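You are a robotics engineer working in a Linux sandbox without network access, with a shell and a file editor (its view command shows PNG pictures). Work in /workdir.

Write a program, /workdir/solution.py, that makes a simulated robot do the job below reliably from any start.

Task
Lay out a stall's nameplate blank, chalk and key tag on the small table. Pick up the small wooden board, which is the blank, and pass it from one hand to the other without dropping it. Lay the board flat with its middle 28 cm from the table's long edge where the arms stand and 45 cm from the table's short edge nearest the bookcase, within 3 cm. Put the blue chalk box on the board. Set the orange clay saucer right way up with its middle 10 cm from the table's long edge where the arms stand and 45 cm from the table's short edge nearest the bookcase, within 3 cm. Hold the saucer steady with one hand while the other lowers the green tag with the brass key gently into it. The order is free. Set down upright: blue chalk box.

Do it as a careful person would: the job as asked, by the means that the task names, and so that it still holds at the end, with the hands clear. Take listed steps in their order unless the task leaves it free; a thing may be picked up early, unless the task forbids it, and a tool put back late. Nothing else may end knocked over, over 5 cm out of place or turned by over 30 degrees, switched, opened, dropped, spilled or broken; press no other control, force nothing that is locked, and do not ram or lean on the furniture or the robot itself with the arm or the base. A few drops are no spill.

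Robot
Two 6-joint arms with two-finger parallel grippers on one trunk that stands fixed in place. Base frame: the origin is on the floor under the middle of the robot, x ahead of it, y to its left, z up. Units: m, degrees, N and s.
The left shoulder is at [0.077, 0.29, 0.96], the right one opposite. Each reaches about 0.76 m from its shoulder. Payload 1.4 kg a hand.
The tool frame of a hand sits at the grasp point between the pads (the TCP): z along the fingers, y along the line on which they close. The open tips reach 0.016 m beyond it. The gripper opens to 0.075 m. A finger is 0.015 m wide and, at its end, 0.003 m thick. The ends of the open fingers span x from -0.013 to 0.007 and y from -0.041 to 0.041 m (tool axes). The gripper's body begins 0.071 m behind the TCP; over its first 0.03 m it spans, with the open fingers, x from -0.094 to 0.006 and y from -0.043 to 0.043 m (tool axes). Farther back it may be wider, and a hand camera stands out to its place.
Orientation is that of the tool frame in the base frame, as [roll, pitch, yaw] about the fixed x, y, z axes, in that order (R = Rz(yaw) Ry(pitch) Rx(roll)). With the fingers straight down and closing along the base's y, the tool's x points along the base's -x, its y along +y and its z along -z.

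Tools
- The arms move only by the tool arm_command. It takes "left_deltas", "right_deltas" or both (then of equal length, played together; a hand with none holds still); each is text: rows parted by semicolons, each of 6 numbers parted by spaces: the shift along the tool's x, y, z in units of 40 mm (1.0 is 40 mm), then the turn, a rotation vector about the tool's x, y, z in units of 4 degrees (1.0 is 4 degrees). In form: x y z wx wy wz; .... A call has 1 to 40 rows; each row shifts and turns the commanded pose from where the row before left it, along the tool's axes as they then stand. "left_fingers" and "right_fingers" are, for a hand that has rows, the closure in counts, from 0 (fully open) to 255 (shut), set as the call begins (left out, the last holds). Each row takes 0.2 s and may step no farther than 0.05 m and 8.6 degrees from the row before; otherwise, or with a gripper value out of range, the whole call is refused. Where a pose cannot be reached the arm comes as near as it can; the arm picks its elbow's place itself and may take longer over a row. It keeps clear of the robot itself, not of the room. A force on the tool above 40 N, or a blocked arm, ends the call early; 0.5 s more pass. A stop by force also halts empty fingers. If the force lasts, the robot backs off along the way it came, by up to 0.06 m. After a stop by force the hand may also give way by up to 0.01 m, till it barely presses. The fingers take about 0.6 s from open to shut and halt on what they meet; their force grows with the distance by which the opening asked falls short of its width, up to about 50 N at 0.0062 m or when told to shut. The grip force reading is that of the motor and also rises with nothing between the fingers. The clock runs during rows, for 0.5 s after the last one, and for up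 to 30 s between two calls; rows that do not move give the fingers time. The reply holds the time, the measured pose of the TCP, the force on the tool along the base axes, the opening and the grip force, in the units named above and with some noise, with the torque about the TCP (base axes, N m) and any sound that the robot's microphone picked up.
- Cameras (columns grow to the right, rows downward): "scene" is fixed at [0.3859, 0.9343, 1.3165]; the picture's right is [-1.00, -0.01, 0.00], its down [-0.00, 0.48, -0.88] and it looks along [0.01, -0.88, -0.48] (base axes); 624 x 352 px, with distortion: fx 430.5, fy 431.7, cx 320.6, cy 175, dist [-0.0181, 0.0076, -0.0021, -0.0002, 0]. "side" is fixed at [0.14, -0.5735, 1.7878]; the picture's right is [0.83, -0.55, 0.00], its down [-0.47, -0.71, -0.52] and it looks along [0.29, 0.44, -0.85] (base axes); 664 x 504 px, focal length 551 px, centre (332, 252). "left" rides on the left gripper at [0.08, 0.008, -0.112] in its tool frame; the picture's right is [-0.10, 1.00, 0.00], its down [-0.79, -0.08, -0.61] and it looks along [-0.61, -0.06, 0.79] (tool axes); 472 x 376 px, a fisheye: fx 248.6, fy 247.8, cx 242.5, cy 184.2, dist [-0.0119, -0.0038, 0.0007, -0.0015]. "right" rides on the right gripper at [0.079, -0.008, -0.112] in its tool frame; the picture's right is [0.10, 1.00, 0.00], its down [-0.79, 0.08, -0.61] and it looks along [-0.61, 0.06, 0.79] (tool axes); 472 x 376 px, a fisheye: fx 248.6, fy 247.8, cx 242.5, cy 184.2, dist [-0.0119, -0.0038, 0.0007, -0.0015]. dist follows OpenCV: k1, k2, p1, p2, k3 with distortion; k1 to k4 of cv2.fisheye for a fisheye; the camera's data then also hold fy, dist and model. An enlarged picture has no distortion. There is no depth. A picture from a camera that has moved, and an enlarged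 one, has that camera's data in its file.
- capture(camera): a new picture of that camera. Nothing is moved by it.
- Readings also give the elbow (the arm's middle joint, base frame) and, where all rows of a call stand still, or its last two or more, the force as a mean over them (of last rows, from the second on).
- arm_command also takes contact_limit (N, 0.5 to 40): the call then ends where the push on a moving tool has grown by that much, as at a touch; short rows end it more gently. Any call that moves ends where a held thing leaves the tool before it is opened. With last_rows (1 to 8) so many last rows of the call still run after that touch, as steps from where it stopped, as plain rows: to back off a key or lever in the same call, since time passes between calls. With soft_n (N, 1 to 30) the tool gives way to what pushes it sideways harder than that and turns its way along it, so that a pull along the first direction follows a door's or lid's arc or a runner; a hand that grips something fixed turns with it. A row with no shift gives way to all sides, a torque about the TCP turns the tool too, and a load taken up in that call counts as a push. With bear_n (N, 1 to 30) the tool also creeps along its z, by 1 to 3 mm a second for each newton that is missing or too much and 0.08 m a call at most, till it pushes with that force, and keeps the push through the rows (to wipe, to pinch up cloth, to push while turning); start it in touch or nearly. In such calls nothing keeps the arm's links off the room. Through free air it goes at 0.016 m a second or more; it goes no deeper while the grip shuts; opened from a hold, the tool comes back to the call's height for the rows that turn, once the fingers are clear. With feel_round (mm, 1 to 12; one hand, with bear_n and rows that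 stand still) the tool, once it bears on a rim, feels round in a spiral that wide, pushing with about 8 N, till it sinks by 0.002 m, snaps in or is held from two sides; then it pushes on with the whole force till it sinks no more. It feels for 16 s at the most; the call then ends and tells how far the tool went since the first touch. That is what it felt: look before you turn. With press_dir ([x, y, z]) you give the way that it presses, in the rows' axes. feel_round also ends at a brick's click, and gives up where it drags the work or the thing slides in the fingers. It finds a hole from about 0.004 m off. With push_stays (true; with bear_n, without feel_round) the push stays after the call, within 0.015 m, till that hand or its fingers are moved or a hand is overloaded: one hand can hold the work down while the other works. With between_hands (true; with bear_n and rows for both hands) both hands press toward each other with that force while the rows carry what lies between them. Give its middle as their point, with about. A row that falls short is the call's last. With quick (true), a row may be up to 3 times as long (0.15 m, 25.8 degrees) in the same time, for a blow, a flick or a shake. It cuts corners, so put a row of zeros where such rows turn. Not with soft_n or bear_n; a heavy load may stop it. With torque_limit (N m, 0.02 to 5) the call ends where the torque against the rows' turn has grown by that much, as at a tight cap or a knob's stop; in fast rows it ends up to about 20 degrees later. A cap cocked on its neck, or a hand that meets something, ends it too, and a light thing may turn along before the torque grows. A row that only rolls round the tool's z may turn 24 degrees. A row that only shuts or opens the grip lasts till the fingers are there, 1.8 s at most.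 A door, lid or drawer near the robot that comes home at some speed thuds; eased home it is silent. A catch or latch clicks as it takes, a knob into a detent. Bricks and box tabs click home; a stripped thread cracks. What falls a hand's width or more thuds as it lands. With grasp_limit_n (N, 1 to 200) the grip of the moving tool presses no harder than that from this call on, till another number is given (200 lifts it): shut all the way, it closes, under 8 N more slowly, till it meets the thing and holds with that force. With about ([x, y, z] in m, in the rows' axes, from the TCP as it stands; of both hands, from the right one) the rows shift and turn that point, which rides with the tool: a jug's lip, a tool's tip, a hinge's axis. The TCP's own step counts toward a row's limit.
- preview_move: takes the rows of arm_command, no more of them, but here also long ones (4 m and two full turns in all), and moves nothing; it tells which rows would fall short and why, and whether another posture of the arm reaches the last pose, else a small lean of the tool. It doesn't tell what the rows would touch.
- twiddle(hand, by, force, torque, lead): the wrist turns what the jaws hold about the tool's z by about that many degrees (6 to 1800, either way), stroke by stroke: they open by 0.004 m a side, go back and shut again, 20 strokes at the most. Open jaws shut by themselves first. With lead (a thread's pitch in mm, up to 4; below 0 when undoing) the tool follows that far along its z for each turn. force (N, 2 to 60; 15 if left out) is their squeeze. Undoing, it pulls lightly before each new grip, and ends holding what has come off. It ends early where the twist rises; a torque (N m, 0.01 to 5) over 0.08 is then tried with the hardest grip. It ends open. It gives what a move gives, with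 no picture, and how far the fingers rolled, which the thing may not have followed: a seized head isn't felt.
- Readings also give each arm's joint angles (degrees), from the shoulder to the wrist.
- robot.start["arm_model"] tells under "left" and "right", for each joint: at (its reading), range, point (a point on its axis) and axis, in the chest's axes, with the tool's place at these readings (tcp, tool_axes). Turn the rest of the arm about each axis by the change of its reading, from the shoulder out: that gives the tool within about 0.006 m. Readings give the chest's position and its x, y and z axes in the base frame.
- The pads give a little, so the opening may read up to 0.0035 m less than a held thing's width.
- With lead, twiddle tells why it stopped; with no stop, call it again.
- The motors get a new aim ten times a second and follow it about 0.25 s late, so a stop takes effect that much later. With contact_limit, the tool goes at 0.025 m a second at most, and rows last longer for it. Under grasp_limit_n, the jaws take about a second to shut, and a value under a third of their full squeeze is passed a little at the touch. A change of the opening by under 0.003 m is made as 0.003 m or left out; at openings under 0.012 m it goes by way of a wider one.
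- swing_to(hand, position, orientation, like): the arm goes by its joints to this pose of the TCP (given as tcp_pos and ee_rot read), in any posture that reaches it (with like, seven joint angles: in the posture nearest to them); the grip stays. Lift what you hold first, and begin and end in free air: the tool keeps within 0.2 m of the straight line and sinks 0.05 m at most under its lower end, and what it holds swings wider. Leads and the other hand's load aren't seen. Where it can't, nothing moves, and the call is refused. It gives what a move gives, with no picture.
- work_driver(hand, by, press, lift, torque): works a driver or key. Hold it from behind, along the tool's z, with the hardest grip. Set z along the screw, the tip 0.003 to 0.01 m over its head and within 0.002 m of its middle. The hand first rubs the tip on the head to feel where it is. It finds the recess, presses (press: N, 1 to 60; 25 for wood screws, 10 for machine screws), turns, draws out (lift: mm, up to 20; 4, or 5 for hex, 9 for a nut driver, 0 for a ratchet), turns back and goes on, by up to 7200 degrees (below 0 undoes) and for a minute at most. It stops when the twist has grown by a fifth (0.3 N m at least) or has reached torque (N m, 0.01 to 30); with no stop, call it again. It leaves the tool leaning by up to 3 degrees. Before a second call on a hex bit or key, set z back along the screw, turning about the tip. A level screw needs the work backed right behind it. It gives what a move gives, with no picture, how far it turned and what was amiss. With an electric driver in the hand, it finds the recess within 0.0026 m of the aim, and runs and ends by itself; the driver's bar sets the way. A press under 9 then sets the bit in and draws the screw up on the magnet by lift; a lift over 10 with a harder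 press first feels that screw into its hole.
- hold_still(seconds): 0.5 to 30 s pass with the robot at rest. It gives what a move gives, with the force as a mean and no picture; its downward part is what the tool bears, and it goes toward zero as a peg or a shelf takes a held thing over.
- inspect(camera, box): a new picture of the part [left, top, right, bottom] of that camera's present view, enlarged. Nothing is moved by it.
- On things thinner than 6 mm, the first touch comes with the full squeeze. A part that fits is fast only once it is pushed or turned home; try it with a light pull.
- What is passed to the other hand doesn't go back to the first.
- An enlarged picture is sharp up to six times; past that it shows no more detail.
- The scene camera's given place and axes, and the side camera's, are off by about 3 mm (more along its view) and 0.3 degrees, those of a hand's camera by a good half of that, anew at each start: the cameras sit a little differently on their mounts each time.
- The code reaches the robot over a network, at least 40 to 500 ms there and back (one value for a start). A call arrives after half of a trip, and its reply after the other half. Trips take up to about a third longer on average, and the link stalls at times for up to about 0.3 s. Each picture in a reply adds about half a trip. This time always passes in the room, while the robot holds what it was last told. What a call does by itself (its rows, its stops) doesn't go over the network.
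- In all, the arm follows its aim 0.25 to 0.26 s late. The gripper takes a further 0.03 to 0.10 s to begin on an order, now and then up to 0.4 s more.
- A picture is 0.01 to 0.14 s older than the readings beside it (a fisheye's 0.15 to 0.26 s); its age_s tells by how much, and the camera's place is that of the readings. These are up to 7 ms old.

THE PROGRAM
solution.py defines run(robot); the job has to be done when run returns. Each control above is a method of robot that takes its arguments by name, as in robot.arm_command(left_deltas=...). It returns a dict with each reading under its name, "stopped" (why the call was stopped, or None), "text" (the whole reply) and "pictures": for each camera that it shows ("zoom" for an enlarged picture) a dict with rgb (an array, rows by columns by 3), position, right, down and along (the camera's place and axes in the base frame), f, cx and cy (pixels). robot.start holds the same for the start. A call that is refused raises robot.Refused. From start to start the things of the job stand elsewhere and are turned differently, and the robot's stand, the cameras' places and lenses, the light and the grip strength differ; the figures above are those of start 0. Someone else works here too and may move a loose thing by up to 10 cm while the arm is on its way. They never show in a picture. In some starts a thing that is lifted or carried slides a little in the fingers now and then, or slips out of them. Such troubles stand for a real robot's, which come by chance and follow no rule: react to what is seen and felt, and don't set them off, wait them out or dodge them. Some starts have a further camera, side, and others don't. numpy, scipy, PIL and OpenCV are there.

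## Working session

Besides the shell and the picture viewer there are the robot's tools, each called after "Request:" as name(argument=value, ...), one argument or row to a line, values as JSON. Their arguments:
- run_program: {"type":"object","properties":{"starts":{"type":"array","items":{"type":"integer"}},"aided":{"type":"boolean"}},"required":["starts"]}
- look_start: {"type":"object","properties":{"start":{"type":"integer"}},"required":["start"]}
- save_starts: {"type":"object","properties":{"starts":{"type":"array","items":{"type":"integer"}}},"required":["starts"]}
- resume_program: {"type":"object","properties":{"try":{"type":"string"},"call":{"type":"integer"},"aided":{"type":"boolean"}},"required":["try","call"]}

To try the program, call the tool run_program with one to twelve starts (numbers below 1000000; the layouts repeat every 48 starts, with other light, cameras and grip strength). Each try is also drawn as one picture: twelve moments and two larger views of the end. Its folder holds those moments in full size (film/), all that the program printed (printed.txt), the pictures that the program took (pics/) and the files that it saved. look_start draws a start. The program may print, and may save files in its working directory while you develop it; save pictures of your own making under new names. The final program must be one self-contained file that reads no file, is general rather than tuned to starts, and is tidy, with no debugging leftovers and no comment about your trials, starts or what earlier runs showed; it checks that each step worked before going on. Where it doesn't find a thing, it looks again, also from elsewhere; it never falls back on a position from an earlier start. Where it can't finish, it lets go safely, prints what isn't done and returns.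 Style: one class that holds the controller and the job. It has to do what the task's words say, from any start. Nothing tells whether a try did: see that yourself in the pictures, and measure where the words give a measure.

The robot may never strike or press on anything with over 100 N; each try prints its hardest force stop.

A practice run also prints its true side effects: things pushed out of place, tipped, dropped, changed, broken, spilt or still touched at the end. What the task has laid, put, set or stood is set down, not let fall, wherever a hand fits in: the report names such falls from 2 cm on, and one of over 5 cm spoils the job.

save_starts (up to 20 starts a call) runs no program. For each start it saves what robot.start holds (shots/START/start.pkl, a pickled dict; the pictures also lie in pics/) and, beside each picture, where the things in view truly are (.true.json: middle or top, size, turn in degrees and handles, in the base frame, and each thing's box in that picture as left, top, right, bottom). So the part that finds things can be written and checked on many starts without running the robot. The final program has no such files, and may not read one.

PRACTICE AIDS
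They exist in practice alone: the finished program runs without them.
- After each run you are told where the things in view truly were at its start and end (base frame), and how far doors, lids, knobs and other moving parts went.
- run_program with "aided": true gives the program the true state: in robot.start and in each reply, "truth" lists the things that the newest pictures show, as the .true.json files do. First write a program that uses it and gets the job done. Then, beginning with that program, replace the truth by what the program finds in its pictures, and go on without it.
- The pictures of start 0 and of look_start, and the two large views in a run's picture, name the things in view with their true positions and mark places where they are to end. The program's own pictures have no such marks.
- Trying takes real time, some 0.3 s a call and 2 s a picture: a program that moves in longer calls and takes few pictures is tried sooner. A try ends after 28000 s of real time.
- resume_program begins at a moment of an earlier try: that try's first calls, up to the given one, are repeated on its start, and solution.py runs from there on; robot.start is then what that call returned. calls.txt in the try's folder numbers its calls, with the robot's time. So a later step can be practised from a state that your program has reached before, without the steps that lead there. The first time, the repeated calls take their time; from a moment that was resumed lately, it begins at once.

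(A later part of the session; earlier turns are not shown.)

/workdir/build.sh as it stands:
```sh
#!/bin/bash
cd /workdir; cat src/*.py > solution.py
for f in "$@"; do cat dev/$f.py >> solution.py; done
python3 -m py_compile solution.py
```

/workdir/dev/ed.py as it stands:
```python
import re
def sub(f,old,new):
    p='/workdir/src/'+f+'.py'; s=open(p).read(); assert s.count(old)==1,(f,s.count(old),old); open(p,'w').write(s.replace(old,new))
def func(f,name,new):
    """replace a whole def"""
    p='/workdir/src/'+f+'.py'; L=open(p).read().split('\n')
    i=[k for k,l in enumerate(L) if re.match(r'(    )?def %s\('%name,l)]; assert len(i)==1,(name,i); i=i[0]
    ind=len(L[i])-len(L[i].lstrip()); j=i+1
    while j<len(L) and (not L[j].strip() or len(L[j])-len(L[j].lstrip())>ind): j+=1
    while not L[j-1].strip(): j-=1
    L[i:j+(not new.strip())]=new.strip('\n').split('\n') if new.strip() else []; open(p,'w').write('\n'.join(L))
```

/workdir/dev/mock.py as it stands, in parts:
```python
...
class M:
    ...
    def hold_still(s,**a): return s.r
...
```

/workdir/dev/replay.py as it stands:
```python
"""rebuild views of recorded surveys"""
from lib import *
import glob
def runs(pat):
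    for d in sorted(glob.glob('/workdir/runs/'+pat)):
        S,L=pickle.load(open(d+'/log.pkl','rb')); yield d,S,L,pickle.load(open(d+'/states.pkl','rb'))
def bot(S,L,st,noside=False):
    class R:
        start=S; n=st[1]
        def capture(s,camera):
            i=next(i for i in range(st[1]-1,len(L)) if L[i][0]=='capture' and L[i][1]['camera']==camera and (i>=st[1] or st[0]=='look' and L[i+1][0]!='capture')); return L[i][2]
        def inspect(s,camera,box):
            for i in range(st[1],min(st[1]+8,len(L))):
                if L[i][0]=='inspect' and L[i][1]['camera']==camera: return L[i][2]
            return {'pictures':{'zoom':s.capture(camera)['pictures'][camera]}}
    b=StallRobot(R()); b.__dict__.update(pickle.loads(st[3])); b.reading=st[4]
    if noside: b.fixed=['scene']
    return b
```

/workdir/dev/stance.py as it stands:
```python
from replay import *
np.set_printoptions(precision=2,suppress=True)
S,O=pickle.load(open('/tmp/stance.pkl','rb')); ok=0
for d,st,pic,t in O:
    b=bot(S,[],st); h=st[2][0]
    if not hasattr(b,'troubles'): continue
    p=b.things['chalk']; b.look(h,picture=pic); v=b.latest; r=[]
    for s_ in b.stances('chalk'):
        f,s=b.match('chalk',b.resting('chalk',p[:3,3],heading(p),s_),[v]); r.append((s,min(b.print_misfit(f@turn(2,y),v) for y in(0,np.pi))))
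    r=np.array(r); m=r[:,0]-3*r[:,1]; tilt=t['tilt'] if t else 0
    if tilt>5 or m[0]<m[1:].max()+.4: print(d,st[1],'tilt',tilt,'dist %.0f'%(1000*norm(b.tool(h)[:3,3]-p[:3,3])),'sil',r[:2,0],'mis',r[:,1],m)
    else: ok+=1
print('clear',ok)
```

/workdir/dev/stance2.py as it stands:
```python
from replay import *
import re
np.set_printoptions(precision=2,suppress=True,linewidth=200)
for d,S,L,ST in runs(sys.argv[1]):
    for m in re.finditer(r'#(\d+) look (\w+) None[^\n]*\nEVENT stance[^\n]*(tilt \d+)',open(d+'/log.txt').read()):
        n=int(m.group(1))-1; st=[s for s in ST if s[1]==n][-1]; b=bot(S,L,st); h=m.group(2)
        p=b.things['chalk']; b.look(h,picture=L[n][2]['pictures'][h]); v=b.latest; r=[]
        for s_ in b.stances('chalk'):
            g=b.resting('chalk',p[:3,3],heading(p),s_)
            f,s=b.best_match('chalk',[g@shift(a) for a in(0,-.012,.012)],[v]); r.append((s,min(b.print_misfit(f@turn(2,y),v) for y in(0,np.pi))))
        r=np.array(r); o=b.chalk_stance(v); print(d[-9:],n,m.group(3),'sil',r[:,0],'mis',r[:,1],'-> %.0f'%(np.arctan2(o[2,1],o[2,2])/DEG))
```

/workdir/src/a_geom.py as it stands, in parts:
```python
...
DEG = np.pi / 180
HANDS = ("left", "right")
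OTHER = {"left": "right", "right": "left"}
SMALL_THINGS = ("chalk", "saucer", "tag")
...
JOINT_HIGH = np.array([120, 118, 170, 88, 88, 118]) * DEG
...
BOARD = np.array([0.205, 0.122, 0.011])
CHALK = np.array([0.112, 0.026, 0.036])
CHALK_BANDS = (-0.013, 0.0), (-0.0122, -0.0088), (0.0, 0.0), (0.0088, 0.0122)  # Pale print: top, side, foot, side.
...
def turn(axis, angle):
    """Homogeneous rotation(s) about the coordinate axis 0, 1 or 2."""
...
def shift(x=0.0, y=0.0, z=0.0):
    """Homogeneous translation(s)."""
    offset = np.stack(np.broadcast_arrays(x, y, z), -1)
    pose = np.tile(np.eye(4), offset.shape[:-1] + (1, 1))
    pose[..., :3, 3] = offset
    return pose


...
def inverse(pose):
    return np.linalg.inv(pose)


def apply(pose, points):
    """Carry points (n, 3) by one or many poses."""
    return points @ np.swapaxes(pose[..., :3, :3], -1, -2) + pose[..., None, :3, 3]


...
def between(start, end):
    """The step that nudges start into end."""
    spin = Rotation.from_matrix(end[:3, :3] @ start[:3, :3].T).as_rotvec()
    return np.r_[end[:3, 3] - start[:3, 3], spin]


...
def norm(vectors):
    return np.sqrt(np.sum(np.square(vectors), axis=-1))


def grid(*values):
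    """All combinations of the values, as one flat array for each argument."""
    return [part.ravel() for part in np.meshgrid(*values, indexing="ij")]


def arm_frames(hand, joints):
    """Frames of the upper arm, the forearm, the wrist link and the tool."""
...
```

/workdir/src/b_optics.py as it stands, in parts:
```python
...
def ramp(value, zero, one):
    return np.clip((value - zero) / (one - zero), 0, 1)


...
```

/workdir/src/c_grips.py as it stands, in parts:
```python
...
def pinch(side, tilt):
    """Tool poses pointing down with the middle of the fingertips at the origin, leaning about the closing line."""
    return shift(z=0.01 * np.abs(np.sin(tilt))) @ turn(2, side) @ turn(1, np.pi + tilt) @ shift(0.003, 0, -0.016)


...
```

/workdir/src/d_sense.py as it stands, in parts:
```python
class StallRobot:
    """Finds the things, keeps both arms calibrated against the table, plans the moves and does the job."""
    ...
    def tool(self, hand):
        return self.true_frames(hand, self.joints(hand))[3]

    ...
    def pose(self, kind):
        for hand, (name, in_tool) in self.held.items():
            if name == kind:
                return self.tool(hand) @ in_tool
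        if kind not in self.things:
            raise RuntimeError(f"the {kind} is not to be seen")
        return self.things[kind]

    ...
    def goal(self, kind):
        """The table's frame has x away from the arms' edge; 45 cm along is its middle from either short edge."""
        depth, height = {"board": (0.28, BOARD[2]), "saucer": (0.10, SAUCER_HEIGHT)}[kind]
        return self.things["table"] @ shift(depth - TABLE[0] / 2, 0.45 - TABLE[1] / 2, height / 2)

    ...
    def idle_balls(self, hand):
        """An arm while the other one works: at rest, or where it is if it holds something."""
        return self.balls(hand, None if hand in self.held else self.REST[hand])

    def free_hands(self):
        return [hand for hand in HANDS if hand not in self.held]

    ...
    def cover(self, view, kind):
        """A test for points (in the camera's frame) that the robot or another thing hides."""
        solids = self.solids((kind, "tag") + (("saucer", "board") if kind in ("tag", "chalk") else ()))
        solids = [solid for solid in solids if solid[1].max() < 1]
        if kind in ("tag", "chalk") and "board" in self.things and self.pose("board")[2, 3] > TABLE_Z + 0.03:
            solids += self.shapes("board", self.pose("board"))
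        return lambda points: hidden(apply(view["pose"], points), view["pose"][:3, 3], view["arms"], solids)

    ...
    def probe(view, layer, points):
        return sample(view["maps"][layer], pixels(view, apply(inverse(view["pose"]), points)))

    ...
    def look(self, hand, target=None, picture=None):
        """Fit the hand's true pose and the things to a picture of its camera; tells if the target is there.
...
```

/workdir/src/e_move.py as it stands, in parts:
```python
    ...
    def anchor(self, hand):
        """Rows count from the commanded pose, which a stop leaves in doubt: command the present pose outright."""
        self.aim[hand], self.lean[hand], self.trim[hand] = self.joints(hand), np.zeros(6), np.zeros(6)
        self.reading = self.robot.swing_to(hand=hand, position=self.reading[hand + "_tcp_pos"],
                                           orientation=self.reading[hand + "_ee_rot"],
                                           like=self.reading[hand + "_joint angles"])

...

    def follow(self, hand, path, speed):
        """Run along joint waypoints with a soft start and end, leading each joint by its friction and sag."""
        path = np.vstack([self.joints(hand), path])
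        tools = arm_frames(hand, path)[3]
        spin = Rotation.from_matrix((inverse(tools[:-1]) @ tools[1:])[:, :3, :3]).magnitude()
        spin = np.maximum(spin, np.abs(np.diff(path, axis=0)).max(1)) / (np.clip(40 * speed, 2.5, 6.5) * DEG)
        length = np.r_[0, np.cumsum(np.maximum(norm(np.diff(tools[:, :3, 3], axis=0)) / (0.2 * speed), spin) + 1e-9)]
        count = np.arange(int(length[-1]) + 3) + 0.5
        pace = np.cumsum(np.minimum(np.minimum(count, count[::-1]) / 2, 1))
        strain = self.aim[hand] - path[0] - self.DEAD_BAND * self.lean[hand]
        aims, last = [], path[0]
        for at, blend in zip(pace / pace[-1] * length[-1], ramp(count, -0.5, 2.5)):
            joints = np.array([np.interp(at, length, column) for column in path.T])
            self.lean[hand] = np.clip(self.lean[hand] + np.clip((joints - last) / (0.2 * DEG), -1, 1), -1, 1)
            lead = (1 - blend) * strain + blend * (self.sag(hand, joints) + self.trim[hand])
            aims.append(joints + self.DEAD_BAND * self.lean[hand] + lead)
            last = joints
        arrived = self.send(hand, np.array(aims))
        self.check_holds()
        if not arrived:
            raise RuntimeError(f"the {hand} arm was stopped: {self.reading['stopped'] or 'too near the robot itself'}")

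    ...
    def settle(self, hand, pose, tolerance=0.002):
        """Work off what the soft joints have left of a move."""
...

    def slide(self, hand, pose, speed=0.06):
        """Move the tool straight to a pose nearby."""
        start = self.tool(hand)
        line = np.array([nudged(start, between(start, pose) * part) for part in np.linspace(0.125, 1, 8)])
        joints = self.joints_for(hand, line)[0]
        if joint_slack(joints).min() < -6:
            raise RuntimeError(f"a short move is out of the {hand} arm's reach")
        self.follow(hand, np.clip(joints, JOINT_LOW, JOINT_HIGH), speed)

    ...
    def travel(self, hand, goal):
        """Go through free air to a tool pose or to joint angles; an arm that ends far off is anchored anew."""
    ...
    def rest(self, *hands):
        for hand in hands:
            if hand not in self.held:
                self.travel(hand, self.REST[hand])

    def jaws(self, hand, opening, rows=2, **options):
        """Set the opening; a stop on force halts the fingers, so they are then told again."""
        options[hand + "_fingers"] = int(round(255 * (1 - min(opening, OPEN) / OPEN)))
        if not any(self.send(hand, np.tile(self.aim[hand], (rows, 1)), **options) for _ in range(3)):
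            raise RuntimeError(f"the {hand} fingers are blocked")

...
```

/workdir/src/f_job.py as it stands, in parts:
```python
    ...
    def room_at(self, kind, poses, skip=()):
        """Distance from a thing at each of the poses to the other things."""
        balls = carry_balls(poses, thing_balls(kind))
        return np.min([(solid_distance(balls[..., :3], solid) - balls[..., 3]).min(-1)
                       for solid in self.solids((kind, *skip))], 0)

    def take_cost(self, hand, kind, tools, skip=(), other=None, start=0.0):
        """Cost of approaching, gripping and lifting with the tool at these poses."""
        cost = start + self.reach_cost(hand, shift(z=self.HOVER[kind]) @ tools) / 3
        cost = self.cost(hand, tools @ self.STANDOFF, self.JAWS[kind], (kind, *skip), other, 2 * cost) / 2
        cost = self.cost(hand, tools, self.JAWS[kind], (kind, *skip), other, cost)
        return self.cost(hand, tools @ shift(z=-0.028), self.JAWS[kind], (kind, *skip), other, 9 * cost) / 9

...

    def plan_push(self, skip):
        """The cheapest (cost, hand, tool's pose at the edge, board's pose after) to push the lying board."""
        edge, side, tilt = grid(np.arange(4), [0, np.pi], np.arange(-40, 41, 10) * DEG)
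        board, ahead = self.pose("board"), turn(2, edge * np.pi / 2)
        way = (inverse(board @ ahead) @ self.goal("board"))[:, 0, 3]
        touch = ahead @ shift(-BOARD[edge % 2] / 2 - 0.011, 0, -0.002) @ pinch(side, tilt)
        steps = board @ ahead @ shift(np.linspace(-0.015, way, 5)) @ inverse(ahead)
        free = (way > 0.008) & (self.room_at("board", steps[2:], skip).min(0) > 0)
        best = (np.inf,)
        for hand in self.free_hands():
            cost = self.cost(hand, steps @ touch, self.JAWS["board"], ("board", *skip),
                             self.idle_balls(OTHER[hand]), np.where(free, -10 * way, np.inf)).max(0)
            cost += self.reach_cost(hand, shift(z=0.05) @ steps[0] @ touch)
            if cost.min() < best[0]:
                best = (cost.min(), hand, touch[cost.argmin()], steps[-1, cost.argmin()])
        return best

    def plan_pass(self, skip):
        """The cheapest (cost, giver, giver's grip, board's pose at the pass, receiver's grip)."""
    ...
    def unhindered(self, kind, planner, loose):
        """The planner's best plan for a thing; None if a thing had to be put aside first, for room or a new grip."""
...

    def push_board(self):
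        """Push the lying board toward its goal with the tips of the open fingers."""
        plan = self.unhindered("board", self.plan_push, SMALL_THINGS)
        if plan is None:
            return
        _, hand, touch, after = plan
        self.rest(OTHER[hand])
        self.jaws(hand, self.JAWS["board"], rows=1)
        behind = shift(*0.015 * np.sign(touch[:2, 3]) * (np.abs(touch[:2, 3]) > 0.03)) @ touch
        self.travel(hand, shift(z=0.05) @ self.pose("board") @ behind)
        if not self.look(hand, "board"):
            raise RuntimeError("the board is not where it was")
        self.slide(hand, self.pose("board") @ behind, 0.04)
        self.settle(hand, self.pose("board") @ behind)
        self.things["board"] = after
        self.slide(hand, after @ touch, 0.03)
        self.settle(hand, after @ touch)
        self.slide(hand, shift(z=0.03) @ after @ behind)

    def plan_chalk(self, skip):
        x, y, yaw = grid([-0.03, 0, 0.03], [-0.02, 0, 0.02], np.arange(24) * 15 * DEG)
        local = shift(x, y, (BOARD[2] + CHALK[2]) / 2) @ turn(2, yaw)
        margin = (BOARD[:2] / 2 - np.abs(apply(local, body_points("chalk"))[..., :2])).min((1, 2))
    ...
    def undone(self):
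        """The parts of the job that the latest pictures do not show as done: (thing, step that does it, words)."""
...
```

```bash
cd /workdir/dev; export OMP_NUM_THREADS=1 OPENBLAS_NUM_THREADS=1
python3 - <<'E'
from ed import *
func('d_sense','print_misfit','''
    def print_misfit(self, pose, view):
        """The share of the chalk box's faces, hidden or glaring parts aside, whose print belies this pose."""
        misfit, weight = [0.2], [1e-4]
        for quarter, (low, high) in enumerate(CHALK_BANDS):
            breadth, depth = np.roll(CHALK[1:], quarter)
            face = pose @ turn(0, quarter * np.pi / 2) @ shift(z=depth / 2)
            eye = (inverse(face) @ view["pose"])[:3, 3]
            across = np.linspace(-0.4, 0.4, 24) * breadth
            points = apply(face, np.stack(grid(np.linspace(-0.048, 0.048, 33), across, [0]), -1))
            clear = ~self.cover(view, "chalk")(apply(inverse(view["pose"]), points))
            blue = np.nan_to_num(self.probe(view, "blue", points) * clear).reshape(-1, len(across))
            blue = blue[blue.mean(1) > 0.25]
            if len(blue) > 12 and eye[2] > 0.25 * norm(eye):
                misfit.append(np.mean(np.abs(np.percentile(blue, 65, axis=0) - ((across < low) | (across > high)))))
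                weight.append(breadth * eye[2] / norm(eye))
        return np.average(misfit, weights=weight)
''')
E
python3 stance2.py '016*'; python3 stance.py | grep -v "mis \[0.2 0.2 0.2 0.2\]" | grep -v "sil \[0. 0.\]" | cut -c1-130
```

```text
start1100 134 tilt 180 sil [1.   0.43 1.   0.42] mis [0.5  0.13 0.   0.13] -> 180
start1102 125 tilt 0 sil [1.   0.44 1.   0.44] mis [0.32 0.12 0.18 0.34] -> -180
start1105 171 tilt 0 sil [1.   0.53 1.   0.54] mis [0.34 0.15 0.16 0.35] -> 180
start1106 138 tilt 16 sil [0.79 0.79 0.79 0.79] mis [0.22 0.31 0.28 0.33] -> -0
start1106 185 tilt 16 sil [0.91 0.85 0.92 0.85] mis [0.22 0.32 0.28 0.33] -> -0
start1106 215 tilt 0 sil [1.   0.41 1.   0.52] mis [0.31 0.13 0.19 0.23] -> -180
start1109 197 tilt 0 sil [1.   0.44 1.   0.43] mis [0.38 0.12 0.12 0.31] -> 180
start1109 220 tilt 0 sil [1.   0.45 1.   0.45] mis [0.38 0.13 0.12 0.3 ] -> 180
start1109 252 tilt 0 sil [1.   0.39 1.   0.39] mis [0.36 0.16 0.14 0.3 ] -> -180
ns/010_start1 74 tilt 0 dist 76 sil [1.   0.35] mis [0.26 0.19 0.24 0.38] [ 0.22 -0.22  0.28 -0.73]
ns/010_start1 76 tilt 0 dist 50 sil [1.   0.35] mis [0.26 0.21 0.24 0.55] [ 0.22 -0.29  0.28 -1.15]
s/010_start12 72 tilt 0 dist 78 sil [1.   0.49] mis [0.4  0.19 0.1  0.34] [-0.19 -0.08  0.7  -0.53]
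s/010_start12 74 tilt 0 dist 52 sil [1.   0.47] mis [0.31 0.26 0.19 0.38] [ 0.07 -0.3   0.43 -0.65]
s/010_start12 76 tilt 0 dist 15 sil [1.   0.45] mis [0.27 0.37 0.23 0.14] [ 0.19 -0.66  0.31  0.03]
s/010_start16 74 tilt 0 dist 79 sil [1.   0.47] mis [0.44 0.15 0.06 0.39] [-0.31  0.04  0.81 -0.7 ]
s/010_start16 76 tilt 0 dist 54 sil [1.   0.47] mis [0.36 0.24 0.14 0.49] [-0.08 -0.26  0.58 -0.99]
s/010_start17 74 tilt 0 dist 77 sil [1.   0.46] mis [0.27 0.28 0.23 0.53] [ 0.19 -0.39  0.31 -1.11]
s/010_start19 92 tilt 0 dist 88 sil [1.   0.41] mis [0.4  0.14 0.1  0.27] [-0.2   0.    0.7  -0.38]
s/010_start19 97 tilt 0 dist 61 sil [1.   0.44] mis [0.39 0.14 0.11 0.26] [-0.18  0.01  0.65 -0.33]
s/010_start19 100 tilt 0 dist 24 sil [0.85 0.4 ] mis [0.39 0.13 0.11 0.27] [-0.31 -0.    0.47 -0.4 ]
s/010_start20 87 tilt 0 dist 15 sil [0.72 0.71] mis [0.14 0.2  0.35 0.2 ] [ 0.31  0.11 -0.31  0.13]
s/010_start23 73 tilt 0 dist 74 sil [1.   0.47] mis [0.31 0.27 0.19 0.35] [ 0.08 -0.32  0.43 -0.57]
s/010_start23 75 tilt 0 dist 48 sil [1.   0.47] mis [0.29 0.3  0.21 0.35] [ 0.13 -0.42  0.36 -0.58]
s/010_start23 77 tilt 0 dist 13 sil [1.   0.54] mis [0.23 0.37 0.27 0.34] [ 0.3  -0.57  0.2  -0.48]
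s/010_start43 72 tilt 0 dist 68 sil [0.96 0.49] mis [0.24 0.33 0.26 0.58] [ 0.25 -0.49  0.18 -1.24]
s/010_start43 74 tilt 0 dist 47 sil [0.99 0.4 ] mis [0.24 0.19 0.26 0.57] [ 0.28 -0.18  0.21 -1.22]
ns/010_start8 72 tilt 0 dist 74 sil [0.99 0.46] mis [0.3  0.26 0.2  0.36] [ 0.08 -0.32  0.41 -0.61]
ns/010_start8 74 tilt 0 dist 50 sil [0.99 0.47] mis [0.19 0.34 0.31 0.36] [ 0.42 -0.56  0.06 -0.6 ]
s/011_start22 72 tilt 0 dist 76 sil [1.   0.52] mis [0.36 0.48 0.14 0.32] [-0.08 -0.93  0.58 -0.48]
s/011_start22 74 tilt 0 dist 51 sil [0.99 0.49] mis [0.4  0.23 0.1  0.29] [-0.2  -0.19  0.69 -0.38]
s/011_start22 76 tilt 0 dist 14 sil [0.82 0.45] mis [0.4  0.18 0.1  0.3 ] [-0.37 -0.09  0.53 -0.34]
s/011_start25 72 tilt 0 dist 71 sil [1.   0.49] mis [0.35 0.15 0.15 0.32] [-0.04  0.03  0.54 -0.61]
s/011_start25 74 tilt 0 dist 49 sil [1.   0.42] mis [0.33 0.11 0.17 0.34] [ 0.01  0.08  0.49 -0.6 ]
s/011_start25 76 tilt 0 dist 13 sil [1.   0.44] mis [0.31 0.22 0.19 0.35] [ 0.08 -0.22  0.42 -0.62]
s/011_start26 77 tilt 0 dist 49 sil [0.86 0.55] mis [0.2  0.35 0.29 0.6 ] [ 0.25 -0.49 -0.05 -1.24]
s/011_start28 73 tilt 0 dist 76 sil [1.   0.47] mis [0.36 0.24 0.14 0.34] [-0.09 -0.25  0.59 -0.52]
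s/011_start28 75 tilt 0 dist 50 sil [1.   0.47] mis [0.3  0.3  0.2  0.36] [ 0.09 -0.41  0.41 -0.58]
s/011_start29 74 tilt 0 dist 72 sil [1.   0.49] mis [0.31 0.25 0.19 0.26] [ 0.06 -0.26  0.44 -0.31]
s/011_start29 76 tilt 0 dist 50 sil [1.   0.49] mis [0.27 0.54 0.23 0.29] [ 0.18 -1.13  0.32 -0.38]
s/011_start30 73 tilt 0 dist 78 sil [1.   0.47] mis [0.31 0.35 0.19 0.29] [ 0.07 -0.56  0.43 -0.4 ]
s/011_start30 75 tilt 0 dist 51 sil [0.99 0.49] mis [0.24 0.36 0.26 0.33] [ 0.27 -0.6   0.22 -0.53]
s/011_start31 95 tilt 0 dist 74 sil [0.99 0.47] mis [0.2  0.36 0.29 0.32] [ 0.38 -0.6   0.12 -0.51]
s/011_start32 72 tilt 0 dist 75 sil [1.   0.47] mis [0.39 0.2  0.11 0.45] [-0.16 -0.13  0.66 -0.87]
s/011_start32 74 tilt 0 dist 50 sil [1.   0.49] mis [0.34 0.23 0.16 0.48] [-0.02 -0.21  0.52 -0.97]
s/011_start32 76 tilt 0 dist 15 sil [0.94 0.41] mis [0.22 0.23 0.28 0.39] [ 0.27 -0.27  0.12 -0.74]
s/011_start33 87 tilt 0 dist 78 sil [1.   0.42] mis [0.35 0.12 0.15 0.48] [-0.06  0.05  0.56 -0.95]
s/011_start33 89 tilt 0 dist 52 sil [1.   0.49] mis [0.31 0.25 0.19 0.5 ] [ 0.06 -0.26  0.44 -1.  ]
s/011_start34 74 tilt 0 dist 79 sil [0.71 0.4 ] mis [0.31 0.38 0.19 0.23] [-0.21 -0.75  0.13 -0.26]
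s/011_start34 76 tilt 0 dist 55 sil [0.72 0.53] mis [0.31 0.31 0.19 0.35] [-0.2  -0.41  0.15 -0.53]
s/011_start43 74 tilt 0 dist 82 sil [1.   0.41] mis [0.34 0.14 0.16 0.35] [-0.02  0.01  0.52 -0.64]
s/011_start43 76 tilt 0 dist 55 sil [1.   0.58] mis [0.34 0.25 0.15 0.51] [-0.03 -0.18  0.54 -0.93]
s/011_start43 79 tilt 0 dist 41 sil [0.99 0.6 ] mis [0.32 0.28 0.18 0.53] [ 0.03 -0.24  0.46 -0.99]
s/011_start43 96 tilt 0 dist 85 sil [0.93 0.55] mis [0.34 0.27 0.16 0.52] [-0.08 -0.26  0.44 -1.01]
s/011_start43 101 tilt 0 dist 65 sil [0.93 0.55] mis [0.33 0.26 0.17 0.51] [-0.07 -0.24  0.43 -0.98]
s/011_start43 106 tilt 0 dist 24 sil [0.96 0.43] mis [0.33 0.15 0.17 0.31] [-0.02 -0.03  0.44 -0.49]
/012_start484 72 tilt 0 dist 75 sil [1.  0.4] mis [0.26 0.42 0.24 0.2 ] [ 0.23 -0.87  0.27 -0.23]
/012_start484 74 tilt 0 dist 50 sil [0.99 0.38] mis [0.23 0.44 0.27 0.33] [ 0.29 -0.94  0.19 -0.51]
/012_start515 71 tilt 0 dist 77 sil [0.9  0.42] mis [0.33 0.47 0.17 0.23] [-0.1  -1.    0.4  -0.26]
/012_start516 70 tilt 0 dist 76 sil [0.74 0.45] mis [0.37 0.29 0.13 0.34] [-0.38 -0.43  0.36 -0.5 ]
/012_start516 72 tilt 0 dist 52 sil [0.72 0.53] mis [0.3  0.32 0.2  0.36] [-0.18 -0.44  0.14 -0.56]
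/012_start516 84 tilt 0 dist 80 sil [1.   0.47] mis [0.34 0.33 0.16 0.24] [-0.02 -0.52  0.53 -0.24]
/012_start516 86 tilt 0 dist 53 sil [1.   0.44] mis [0.19 0.5  0.31 0.25] [ 0.44 -1.06  0.06 -0.29]
/012_start517 73 tilt 0 dist 73 sil [1.   0.46] mis [0.32 0.49 0.18 0.25] [ 0.03 -1.02  0.47 -0.26]
/012_start517 75 tilt 0 dist 49 sil [0.99 0.47] mis [0.31 0.3  0.19 0.35] [ 0.05 -0.42  0.44 -0.57]
/012_start517 78 tilt 0 dist 14 sil [0.99 0.54] mis [0.29 0.34 0.21 0.35] [ 0.13 -0.49  0.35 -0.51]
/012_start518 72 tilt 0 dist 73 sil [0.8 0.6] mis [0.31 0.29 0.19 0.34] [-0.13 -0.26  0.24 -0.42]
/012_start518 74 tilt 0 dist 50 sil [0.81 0.6 ] mis [0.22 0.33 0.28 0.36] [ 0.15 -0.4  -0.02 -0.47]
/012_start519 72 tilt 0 dist 75 sil [0.97 0.4 ] mis [0.27 0.39 0.23 0.16] [ 0.17 -0.76  0.28 -0.07]
/012_start520 71 tilt 0 dist 78 sil [0.8  0.53] mis [0.25 0.58 0.25 0.33] [ 0.05 -1.21  0.06 -0.47]
/012_start522 84 tilt 0 dist 76 sil [0.65 0.49] mis [0.38 0.24 0.12 0.43] [-0.48 -0.24  0.28 -0.76]
/012_start522 86 tilt 0 dist 54 sil [0.61 0.56] mis [0.36 0.18 0.13 0.4 ] [-0.48  0.03  0.21 -0.65]
/012_start523 85 tilt 0 dist 78 sil [1.   0.36] mis [0.34 0.12 0.16 0.33] [-0.03  0.01  0.53 -0.62]
/012_start523 87 tilt 0 dist 51 sil [0.99 0.38] mis [0.34 0.14 0.16 0.3 ] [-0.03 -0.04  0.5  -0.54]
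/012_start523 89 tilt 0 dist 16 sil [0.74 0.46] mis [0.34 0.14 0.16 0.29] [-0.27  0.03  0.27 -0.4 ]
/012_start524 76 tilt 0 dist 81 sil [1.   0.47] mis [0.36 0.19 0.14 0.44] [-0.09 -0.11  0.59 -0.83]
/012_start524 80 tilt 0 dist 52 sil [1.   0.46] mis [0.2  0.29 0.3  0.54] [ 0.4  -0.42  0.1  -1.16]
/012_start525 106 tilt 0 dist 77 sil [1.   0.44] mis [0.27 0.35 0.23 0.3 ] [ 0.19 -0.6   0.31 -0.47]
/012_start525 108 tilt 0 dist 53 sil [1.   0.41] mis [0.22 0.26 0.28 0.5 ] [ 0.35 -0.36  0.15 -1.09]
/013_start579 73 tilt 0 dist 72 sil [1.   0.36] mis [0.32 0.18 0.18 0.3 ] [ 0.03 -0.18  0.47 -0.44]
/013_start579 75 tilt 0 dist 46 sil [1.   0.39] mis [0.32 0.14 0.18 0.29] [ 0.03 -0.02  0.47 -0.41]
/013_start579 77 tilt 0 dist 11 sil [0.96 0.41] mis [0.31 0.14 0.19 0.31] [ 0.04 -0.    0.4  -0.43]
/013_start580 75 tilt 0 dist 76 sil [0.99 0.4 ] mis [0.33 0.16 0.17 0.34] [-0.02 -0.07  0.5  -0.62]
/013_start580 77 tilt 0 dist 51 sil [0.99 0.36] mis [0.32 0.16 0.18 0.35] [ 0.03 -0.13  0.45 -0.68]
/013_start584 70 tilt 0 dist 73 sil [0.89 0.59] mis [0.35 0.34 0.15 0.29] [-0.17 -0.44  0.42 -0.41]
/013_start584 72 tilt 0 dist 48 sil [0.89 0.5 ] mis [0.34 0.35 0.15 0.24] [-0.15 -0.55  0.41 -0.25]
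/013_start584 74 tilt 0 dist 13 sil [0.84 0.57] mis [0.34 0.35 0.16 0.27] [-0.18 -0.48  0.38 -0.24]
/013_start595 72 tilt 0 dist 95 sil [0.97 0.58] mis [0.37 0.32 0.13 0.44] [-0.13 -0.39  0.57 -0.76]
/013_start595 74 tilt 0 dist 68 sil [0.92 0.77] mis [0.37 0.33 0.13 0.25] [-0.19 -0.23  0.48  0.04]
/013_start595 76 tilt 0 dist 30 sil [0.9  0.47] mis [0.36 0.2  0.14 0.22] [-0.17 -0.12  0.46  0.08]
/013_start602 74 tilt 0 dist 78 sil [0.74 0.49] mis [0.3  0.27 0.2  0.29] [-0.18 -0.33  0.15 -0.4 ]
/013_start602 86 tilt 0 dist 80 sil [0.55 0.57] mis [0.28 0.27 0.22 0.52] [-0.28 -0.22 -0.13 -1.01]
/013_start602 89 tilt 0 dist 53 sil [0.49 0.36] mis [0.27 0.23 0.23 0.48] [-0.32 -0.34 -0.19 -1.07]
/013_start603 77 tilt 0 dist 74 sil [1.  0.5] mis [0.26 0.3  0.24 0.37] [ 0.21 -0.39  0.29 -0.64]
/013_start603 80 tilt 0 dist 52 sil [1.   0.49] mis [0.19 0.34 0.31 0.36] [ 0.42 -0.53  0.07 -0.59]
/013_start612 72 tilt 0 dist 75 sil [0.75 0.5 ] mis [0.4  0.19 0.1  0.16] [-0.44 -0.07  0.45 -0.09]
/013_start612 74 tilt 0 dist 54 sil [0.69 0.47] mis [0.33 0.24 0.17 0.34] [-0.3  -0.25  0.2  -0.53]
/013_start617 86 tilt 0 dist 17 sil [1.   0.58] mis [0.2  0.53 0.2  0.28] [ 0.4  -1.01  0.4  -0.26]
/013_start619 71 tilt 0 dist 79 sil [1.   0.48] mis [0.27 0.14 0.23 0.37] [ 0.18  0.05  0.32 -0.65]
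/013_start619 84 tilt 0 dist 78 sil [1.   0.48] mis [0.28 0.15 0.22 0.37] [ 0.16  0.05  0.34 -0.69]
/013_start619 97 tilt 0 dist 78 sil [0.94 0.41] mis [0.29 0.14 0.21 0.35] [ 0.05 -0.02  0.32 -0.59]
/013_start619 110 tilt 0 dist 77 sil [0.93 0.6 ] mis [0.29 0.38 0.22 0.29] [ 0.07 -0.53  0.3  -0.24]
/013_start619 112 tilt 0 dist 58 sil [1.   0.69] mis [0.23 0.4  0.26 0.33] [ 0.3  -0.5   0.21 -0.36]
/013_start619 114 tilt 0 dist 39 sil [0.76 0.4 ] mis [0.23 0.21 0.26 0.42] [ 0.06 -0.24 -0.02 -0.85]
/013_start621 72 tilt 0 dist 77 sil [0.91 0.44] mis [0.36 0.33 0.14 0.32] [-0.16 -0.54  0.5  -0.57]
/013_start621 74 tilt 0 dist 52 sil [0.96 0.45] mis [0.34 0.21 0.16 0.45] [-0.05 -0.17  0.46 -0.91]
/013_start621 79 tilt 0 dist 17 sil [0.89 0.47] mis [0.23 0.31 0.27 0.54] [ 0.21 -0.45  0.11 -1.15]
/013_start622 88 tilt 0 dist 17 sil [0.97 0.54] mis [0.2  0.56 0.2  0.31] [ 0.37 -1.14  0.37 -0.4 ]
/013_start623 90 tilt 0 dist 69 sil [1.   0.49] mis [0.29 0.27 0.21 0.52] [ 0.14 -0.33  0.36 -1.08]
/013_start623 93 tilt 0 dist 47 sil [1.  0.4] mis [0.25 0.2  0.25 0.4 ] [ 0.26 -0.2   0.24 -0.8 ]
014_start1003 58 tilt 0 dist 47 sil [0.99 0.43] mis [0.2  0.18 0.3  0.58] [ 0.38 -0.12  0.1  -1.23]
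014_start1003 60 tilt 0 dist 13 sil [0.98 0.67] mis [0.22 0.33 0.29 0.58] [ 0.34 -0.33  0.1  -1.06]
014_start1005 59 tilt 0 dist 76 sil [1.  0.4] mis [0.26 0.28 0.24 0.43] [ 0.22 -0.45  0.28 -0.86]
/014_start960 57 tilt 0 dist 77 sil [0.53 0.66] mis [0.26 0.47 0.23 0.29] [-0.27 -0.76 -0.18 -0.23]
/014_start960 59 tilt 0 dist 52 sil [0.51 0.69] mis [0.26 0.39 0.24 0.26] [-0.26 -0.48 -0.21 -0.16]
/014_start964 59 tilt 0 dist 74 sil [1.   0.38] mis [0.31 0.16 0.19 0.36] [ 0.08 -0.11  0.42 -0.69]
/014_start964 61 tilt 0 dist 49 sil [0.99 0.47] mis [0.29 0.29 0.21 0.54] [ 0.12 -0.4   0.36 -1.15]
/014_start968 57 tilt 0 dist 76 sil [1.  0.5] mis [0.38 0.34 0.12 0.21] [-0.13 -0.52  0.63 -0.15]
/014_start968 59 tilt 0 dist 50 sil [1.   0.49] mis [0.38 0.35 0.12 0.2 ] [-0.13 -0.57  0.63 -0.11]
/014_start968 61 tilt 0 dist 13 sil [0.88 0.58] mis [0.37 0.33 0.13 0.22] [-0.24 -0.41  0.48 -0.05]
/014_start969 57 tilt 0 dist 71 sil [0.88 0.51] mis [0.34 0.13 0.15 0.49] [-0.16  0.11  0.42 -0.9 ]
/014_start969 59 tilt 0 dist 47 sil [0.88 0.35] mis [0.24 0.18 0.26 0.57] [ 0.16 -0.19  0.11 -1.22]
/014_start979 56 tilt 0 dist 91 sil [0.71 0.22] mis [0.35 0.29 0.15 0.31] [-0.32 -0.66  0.25 -0.7 ]
/014_start979 58 tilt 0 dist 67 sil [0.72 0.28] mis [0.31 0.21 0.18 0.43] [-0.22 -0.35  0.21 -1.  ]
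/014_start986 61 tilt 0 dist 73 sil [0.76 0.54] mis [0.19 0.37 0.31 0.62] [ 0.19 -0.58 -0.16 -1.33]
/014_start986 63 tilt 0 dist 49 sil [0.81 0.6 ] mis [0.29 0.27 0.21 0.52] [-0.05 -0.21  0.18 -0.96]
/014_start987 86 tilt 0 dist 73 sil [1.  0.5] mis [0.28 0.29 0.21 0.37] [ 0.15 -0.37  0.36 -0.62]
015_start1100 74 tilt 0 dist 80 sil [1.   0.47] mis [0.31 0.24 0.19 0.49] [ 0.06 -0.25  0.44 -0.98]
015_start1100 77 tilt 0 dist 53 sil [1.  0.5] mis [0.22 0.31 0.28 0.56] [ 0.34 -0.44  0.17 -1.19]
015_start1101 70 tilt 0 dist 78 sil [1.   0.49] mis [0.28 0.29 0.22 0.54] [ 0.17 -0.37  0.34 -1.13]
015_start1101 94 tilt 90 dist 77 sil [0.45 0.71] mis [0.5  0.13 0.   0.13] [-1.04  0.34  0.46  0.36]
015_start1101 106 tilt 90 dist 79 sil [0.44 0.76] mis [0.2  0.13 0.2  0.13] [-0.16  0.39 -0.15  0.42]
015_start1102 95 tilt 90 dist 79 sil [0.57 0.85] mis [0.5  0.13 0.   0.13] [-0.92  0.47  0.56  0.47]
015_start1102 107 tilt 90 dist 88 sil [0.55 0.92] mis [0.5  0.13 0.   0.13] [-0.94  0.54  0.56  0.56]
015_start1102 119 tilt 90 dist 79 sil [0.3 0.5] mis [0.5  0.13 0.   0.13] [-1.19  0.12  0.32  0.16]
015_start1102 121 tilt 90 dist 55 sil [0.07 0.43] mis [0.49 0.2  0.01 0.2 ] [-1.4  -0.17  0.05 -0.16]
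015_start1102 133 tilt 90 dist 84 sil [0.56 0.95] mis [0.5  0.13 0.   0.13] [-0.93  0.58  0.56  0.56]
015_start1102 135 tilt 90 dist 60 sil [0.45 0.94] mis [0.5  0.13 0.   0.12] [-1.04  0.55  0.45  0.55]
015_start1102 137 tilt 90 dist 30 sil [0.54 0.89] mis [0.4  0.19 0.1  0.1 ] [-0.66  0.31  0.28  0.57]
015_start1103 73 tilt 0 dist 73 sil [1.   0.47] mis [0.25 0.37 0.25 0.55] [ 0.24 -0.63  0.26 -1.17]
015_start1103 77 tilt 0 dist 52 sil [0.93 0.37] mis [0.25 0.19 0.25 0.42] [ 0.16 -0.18  0.19 -0.9 ]
015_start1103 79 tilt 0 dist 15 sil [0.91 0.58] mis [0.24 0.32 0.26 0.57] [ 0.18 -0.37  0.13 -1.1 ]
015_start1103 97 tilt 0 dist 66 sil [1.   0.47] mis [0.25 0.36 0.25 0.39] [ 0.24 -0.6   0.26 -0.79]
015_start1103 99 tilt 0 dist 48 sil [0.96 0.47] mis [0.26 0.32 0.24 0.57] [ 0.19 -0.48  0.23 -1.23]
015_start1103 101 tilt 0 dist 21 sil [0.86 0.41] mis [0.24 0.21 0.26 0.42] [ 0.15 -0.23  0.06 -0.86]
015_start1104 72 tilt 0 dist 77 sil [0.55 0.61] mis [0.24 0.52 0.26 0.28] [-0.17 -0.94 -0.22 -0.21]
015_start1104 74 tilt 0 dist 53 sil [0.53 0.61] mis [0.24 0.48 0.26 0.28] [-0.18 -0.84 -0.27 -0.22]
015_start1104 76 tilt 0 dist 19 sil [0.21 0.05] mis [0.2  0.2  0.2  0.35] [-0.39 -0.55 -0.37 -1.  ]
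015_start1104 88 tilt 0 dist 74 sil [1.   0.49] mis [0.38 0.23 0.12 0.34] [-0.13 -0.21  0.64 -0.54]
015_start1104 90 tilt 0 dist 50 sil [1.   0.49] mis [0.3  0.3  0.2  0.37] [ 0.1  -0.42  0.4  -0.64]
015_start1104 92 tilt 0 dist 15 sil [0.97 0.51] mis [0.19 0.4  0.31 0.37] [ 0.39 -0.68  0.06 -0.62]
015_start1104 108 tilt 0 dist 78 sil [1.   0.47] mis [0.43 0.2  0.07 0.31] [-0.28 -0.12  0.77 -0.43]
015_start1104 110 tilt 0 dist 52 sil [0.96 0.49] mis [0.38 0.27 0.12 0.34] [-0.19 -0.31  0.61 -0.52]
/015_start975 148 tilt 0 dist 53 sil [1.   0.47] mis [0.21 0.35 0.29 0.6 ] [ 0.36 -0.57  0.14 -1.31]
/015_start975 150 tilt 0 dist 16 sil [0.91 0.6 ] mis [0.22 0.37 0.28 0.38] [ 0.24 -0.52  0.09 -0.51]
clear 72
```

```bash
cd /workdir/dev; export OMP_NUM_THREADS=1 OPENBLAS_NUM_THREADS=1
python3 - <<'E'
from ed import *
func('d_sense','print_misfit','''
    def print_misfit(self, pose, view):
        """The share of the chalk box's faces, hidden or glaring parts aside, whose print belies this pose."""
        view["maps"]["ink"] = np.log(view["soft"][2] / view["soft"][0])
        misfit, weight = [0.2], [1e-4]
        for quarter, (low, high) in enumerate(CHALK_BANDS):
            breadth, depth = np.roll(CHALK[1:], quarter)
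            face = pose @ turn(0, quarter * np.pi / 2) @ shift(z=depth / 2)
            eye = (inverse(face) @ view["pose"])[:3, 3]
            across = np.linspace(-0.4, 0.4, 24) * breadth
            points = apply(face, np.stack(grid(np.linspace(-0.048, 0.048, 33), across, [0]), -1))
            clear = ~self.cover(view, "chalk")(apply(inverse(view["pose"]), points))
            ink = np.where(clear, self.probe(view, "ink", points), np.nan).reshape(-1, len(across))
            ink = ink[ink.max(1) > 0.15]
            if len(ink) > 12 and eye[2] > 0.25 * norm(eye):
                pale = np.percentile(1 - ink / ink.max(1, keepdims=True), 35, axis=0)
                pale = ramp((pale - pale.min()) / max(np.ptp(pale), 0.4), 0.4, 0.7)
                misfit.append(np.mean(np.abs(pale - ((low < across) & (across < high)))))
                weight.append(breadth * eye[2] / norm(eye))
        return np.average(misfit, weights=weight)
''')
E
python3 stance2.py '016*'; python3 stance.py | grep -v "mis \[0.2 0.2 0.2 0.2\]" | grep -v "sil \[0. 0.\]" | grep -E "dist [6-9]|clear" | cut -c1-130 | tail -14
```

```text
start1100 134 tilt 180 sil [1.   0.43 1.   0.42] mis [0.5  0.17 0.   0.19] -> 180
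start1102 125 tilt 0 sil [1.   0.44 1.   0.44] mis [0.04 0.32 0.46 0.57] -> 0
start1105 171 tilt 0 sil [1.   0.53 1.   0.54] mis [0.04 0.32 0.46 0.57] -> -0
start1106 138 tilt 16 sil [0.79 0.79 0.79 0.79] mis [0.06 0.32 0.44 0.32] -> -0
start1106 185 tilt 16 sil [0.91 0.85 0.92 0.85] mis [0.06 0.31 0.44 0.33] -> -0
start1106 215 tilt 0 sil [1.   0.41 1.   0.52] mis [0.03 0.31 0.47 0.21] -> 0
start1109 197 tilt 0 sil [1.   0.44 1.   0.43] mis [0.04 0.31 0.46 0.56] -> -0
start1109 220 tilt 0 sil [1.   0.45 1.   0.45] mis [0.04 0.32 0.46 0.57] -> -0
start1109 252 tilt 0 sil [1.   0.39 1.   0.39] mis [0.04 0.33 0.46 0.58] -> 0
015_start1101 94 tilt 90 dist 77 sil [0.45 0.71] mis [0.33 0.26 0.17 0.09] [-0.54 -0.07 -0.04  0.47]
015_start1101 106 tilt 90 dist 79 sil [0.44 0.76] mis [0.2  0.45 0.2  0.27] [-0.16 -0.59 -0.15 -0.01]
015_start1102 95 tilt 90 dist 79 sil [0.57 0.85] mis [0.23 0.34 0.27 0.12] [-0.13 -0.18 -0.22  0.47]
015_start1102 107 tilt 90 dist 88 sil [0.55 0.92] mis [0.28 0.43 0.23 0.22] [-0.27 -0.37 -0.11  0.27]
015_start1102 119 tilt 90 dist 79 sil [0.3 0.5] mis [0.28 0.51 0.21 0.27] [-0.54 -1.02 -0.3  -0.28]
015_start1102 133 tilt 90 dist 84 sil [0.56 0.95] mis [0.28 0.46 0.22 0.27] [-0.29 -0.42 -0.09  0.11]
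015_start1102 135 tilt 90 dist 60 sil [0.45 0.94] mis [0.35 0.4  0.2  0.21] [-0.58 -0.26 -0.15  0.3 ]
clear 196
```

```bash
cd /workdir/dev; export OMP_NUM_THREADS=1 OPENBLAS_NUM_THREADS=1; cp -r ../src /tmp/src_with_push
python3 - <<'E'
from ed import *
func('e_move','sag','''
    def sag(self, hand, joints, force=(0, 0, 0)):
        """How far the joints give under what the hand holds, or under the force that the empty hand exerts."""
        point = np.eye(4)
        if hand in self.held:
            point, force = self.held[hand][1], (0, 0, self.WEIGHT[self.held[hand][0]])
        work = (arm_frames(hand, joints + 1e-4 * np.eye(7, 6))[3] @ point)[:, :3, 3] @ force
        return (work[:6] - work[6]) / 1e-4 / self.STIFFNESS
''')
sub('e_move','def follow(self, hand, path, speed):','def follow(self, hand, path, speed, force=(0, 0, 0)):')
sub('e_move','(self.sag(hand, joints) + self.trim[hand])','(self.sag(hand, joints, force) + self.trim[hand])')
sub('e_move','def slide(self, hand, pose, speed=0.06):','def slide(self, hand, pose, speed=0.06, force=(0, 0, 0)):')
sub('e_move','JOINT_LOW, JOINT_HIGH), speed)','JOINT_LOW, JOINT_HIGH), speed, force)')
func('f_job','plan_push','''
    def plan_push(self, skip):
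        """The cheapest (cost, hand, tool's pose on the board, board's pose after) to slide the lying board."""
        along, side, tilt = grid([-0.05, 0, 0.05], np.arange(12) * 30 * DEG, np.arange(-40, 41, 10) * DEG)
        touch = shift(along, 0, BOARD[2] / 2) @ pinch(side, tilt)
        board, parts, spins = self.pose("board"), np.linspace(0, 1, 5)[:, None], np.arange(-45, 46, 15) * DEG
        x, y = between(board, self.goal("board"))[:2]
        steps = shift(x * parts, y * parts) @ board @ turn(2, spins * parts)
        start = np.where(self.room_at("board", steps[1:], skip).min(0) > 0.005, 3 * np.abs(spins), np.inf)
        best = (np.inf,)
        for hand in self.free_hands():
            cost = self.take_cost(hand, "board", steps[:, :, None] @ touch, skip, self.idle_balls(OTHER[hand]),
                                  start[:, None] + tilt ** 2 + 20 * np.abs(along)).max(0)
            spin, way = np.unravel_index(cost.argmin(), cost.shape)
            if cost.min() < best[0]:
                best = (cost.min(), hand, touch[way], steps[-1, spin])
        return best
''')
func('f_job','push_board','''
    def push_board(self):
        """Slide the lying board to its goal under the lightly pressed tips of the open fingers."""
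        plan = self.unhindered("board", self.plan_push, SMALL_THINGS)
        if plan is None:
            return
        _, hand, touch, after = plan
        self.rest(OTHER[hand])
        self.jaws(hand, self.JAWS["board"], rows=1)
        self.travel(hand, self.pose("board") @ touch @ self.STANDOFF)
        if not self.look(hand, "board"):
            raise RuntimeError("the board is not where it was")
        before, press = self.pose("board"), np.array([0, 0, -6.0])
        way = between(before, after)[:3]
        self.slide(hand, shift(z=0.006) @ before @ touch)
        self.settle(hand, shift(z=0.006) @ before @ touch)
        self.slide(hand, before @ touch, 0.02, press)
        self.things["board"] = after
        self.slide(hand, after @ touch, 0.03, press + 4 * way / max(norm(way), 0.01))
        self.slide(hand, self.tool(hand))
        self.slide(hand, shift(z=0.03) @ self.tool(hand))
''')
E
cat > resume.py <<'E'
def _main(tap):
    P={c:tap.capture(camera=c)['pictures'][c] for c in('scene','side','left','right')}
    tap.start=dict(tap.hold_still(seconds=.5),pictures=P)
    s=StallRobot(tap); s.passed=True
    for h in HANDS: s.anchor(h)
    s.things['mug']=shift(*tap.truth['mug']['centre'])@shift(0,.018)
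    s.undone=lambda:[u for u in StallRobot.undone(s) if u[0] in _ONLY]
    s.chalk_in_doubt='chalk' in _ONLY
    s.work()
_ONLY=('board',)
E
cd ..; ./build.sh debug; (cd dev; timeout 300 python3 mock.py "[44,46]" q "s.passed=True; s.things['board']=s.goal('board')@shift(.08,.05)@turn(2,1.2)"); ./build.sh debug resume; grep -n "push_board" runs/016_start110[25]/log.txt | awk -F: '!s[$1]++'
```

```text
44 rss 152 calls 106 191s cpu 8 2.72l 0.80r 0.00l 0.84l 0.49l 
46 rss 155 calls 107 198s cpu 9 0.65l 1.22l 0.00l 0.63l 0.23l 
runs/016_start1102/log.txt:36:[#67 80s] push_board
runs/016_start1105/log.txt:35:[#67 94s] push_board
```

Request:
resume_program(
  try="016_start1102",
  call=66,
  aided=true,
)

```text
start 1102: the program crashed; ended at 84 s after 7 calls; force stops 0; side effects: board was dropped, not set down; picture: runs/017_start1102/film.png
truly, at the start (base frame, m): small wooden board middle [0.516, -0.11, 0.84], turned -180.0 degrees; side table top top [0.62, 0.05, 0.74], turned 90.0 degrees; blue chalk box middle [0.385, -0.052, 0.758], turned 36.0 degrees; clay saucer middle [0.525, 0.281, 0.754], turned -97.0 degrees; green key fob middle [0.398, 0.242, 0.748], turned 69.0 degrees; key ring middle [0.385, 0.206, 0.743], turned to 1.9 degrees (shut -100.0, open 100.0); brass key middle [0.392, 0.187, 0.742], turned to 1.1 degrees (shut -125.0, open 45.0); mug middle [0.516, -0.128, 0.787], turned -90.0 degrees
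truly, at the end (base frame, m): small wooden board middle [0.683, 0.07, 0.745], turned 80.0 degrees; side table top top [0.62, 0.05, 0.74], turned 90.0 degrees; blue chalk box middle [0.385, -0.052, 0.758], turned 36.0 degrees; clay saucer middle [0.525, 0.281, 0.754], turned -97.0 degrees; green key fob middle [0.398, 0.242, 0.748], turned 69.0 degrees; key ring middle [0.385, 0.206, 0.743], turned to 1.9 degrees (shut -100.0, open 100.0); brass key middle [0.392, 0.187, 0.742], turned to 1.1 degrees (shut -125.0, open 45.0); mug middle [0.516, -0.128, 0.787], turned -90.0 degrees
truly, parts that move: key ring turns from -100 (shut) to 100 (open) degrees: 1.9 at the start, 1.9 to 1.9 on the way, 1.9 at the end; brass key turns from -125 (shut) to 45 (open) degrees: 1.1 at the start, 1.1 to 1.1 on the way, 1.1 at the end
real time 8 cpu 1
Traceback (most recent call last):
  File "solution.py", line 1679, in run
    try: _main(tap)
         ~~~~~^^^^^
  File "solution.py", line 1695, in _main
    s.work()
    ~~~~~~^^
  File "solution.py", line 1577, in work
    self.survey(pictures)
    ~~~~~~~~~~~^^^^^^^^^^
  File "solution.py", line 1635, in g
    if name in('look','survey') and _LOG: _STATES.append((name,s.robot.n,[x for x in a if isinstance(x,str)],_pickle.dumps({q:v for q,v in s.__dict__.items() if q not in('robot','latest','reading')}),{q:v for q,v in s.reading.items() if q!='pictures'}))
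                                                                                                             ~~~~~~~~~~~~~^^^^^^^^^^^^^^^^^^^^^^^^^^^^^^^^^^^^^^^^^^^^^^^^^^^^^^^^^^^^^^^^^^^^^^^^^^^^^
AttributeError: Can't get local object '_main.<locals>.<lambda>'
```

```bash
cd /workdir; sed -i 's/    s.undone=lambda:\[u for u in StallRobot.undone(s) if/    u0=StallRobot.undone; StallRobot.undone=lambda s:[u for u in u0(s) if/' dev/resume.py; ./build.sh debug resume
```

```text
(no output)
```

Request:
resume_program(
  try="016_start1102",
  call=66,
  aided=true,
)

```text
start 1102: the program ran to its end; ended at 130 s after 43 calls; force stops 0; side effects: none; picture: runs/018_start1102/film.png
truly, at the start (base frame, m): small wooden board middle [0.516, -0.11, 0.84], turned -180.0 degrees; side table top top [0.62, 0.05, 0.74], turned 90.0 degrees; blue chalk box middle [0.385, -0.052, 0.758], turned 36.0 degrees; clay saucer middle [0.525, 0.281, 0.754], turned -97.0 degrees; green key fob middle [0.398, 0.242, 0.748], turned 69.0 degrees; key ring middle [0.385, 0.206, 0.743], turned to 1.9 degrees (shut -100.0, open 100.0); brass key middle [0.392, 0.187, 0.742], turned to 1.1 degrees (shut -125.0, open 45.0); mug middle [0.516, -0.128, 0.787], turned -90.0 degrees
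truly, at the end (base frame, m): 
truly, parts that move: key ring turns from -100 (shut) to 100 (open) degrees: 1.9 at the start, 1.9 to 1.9 on the way, 1.9 at the end; brass key turns from -125 (shut) to 45 (open) degrees: 1.1 at the start, 1.1 to 1.1 on the way, 1.1 at the end
real time 82 cpu 8
```

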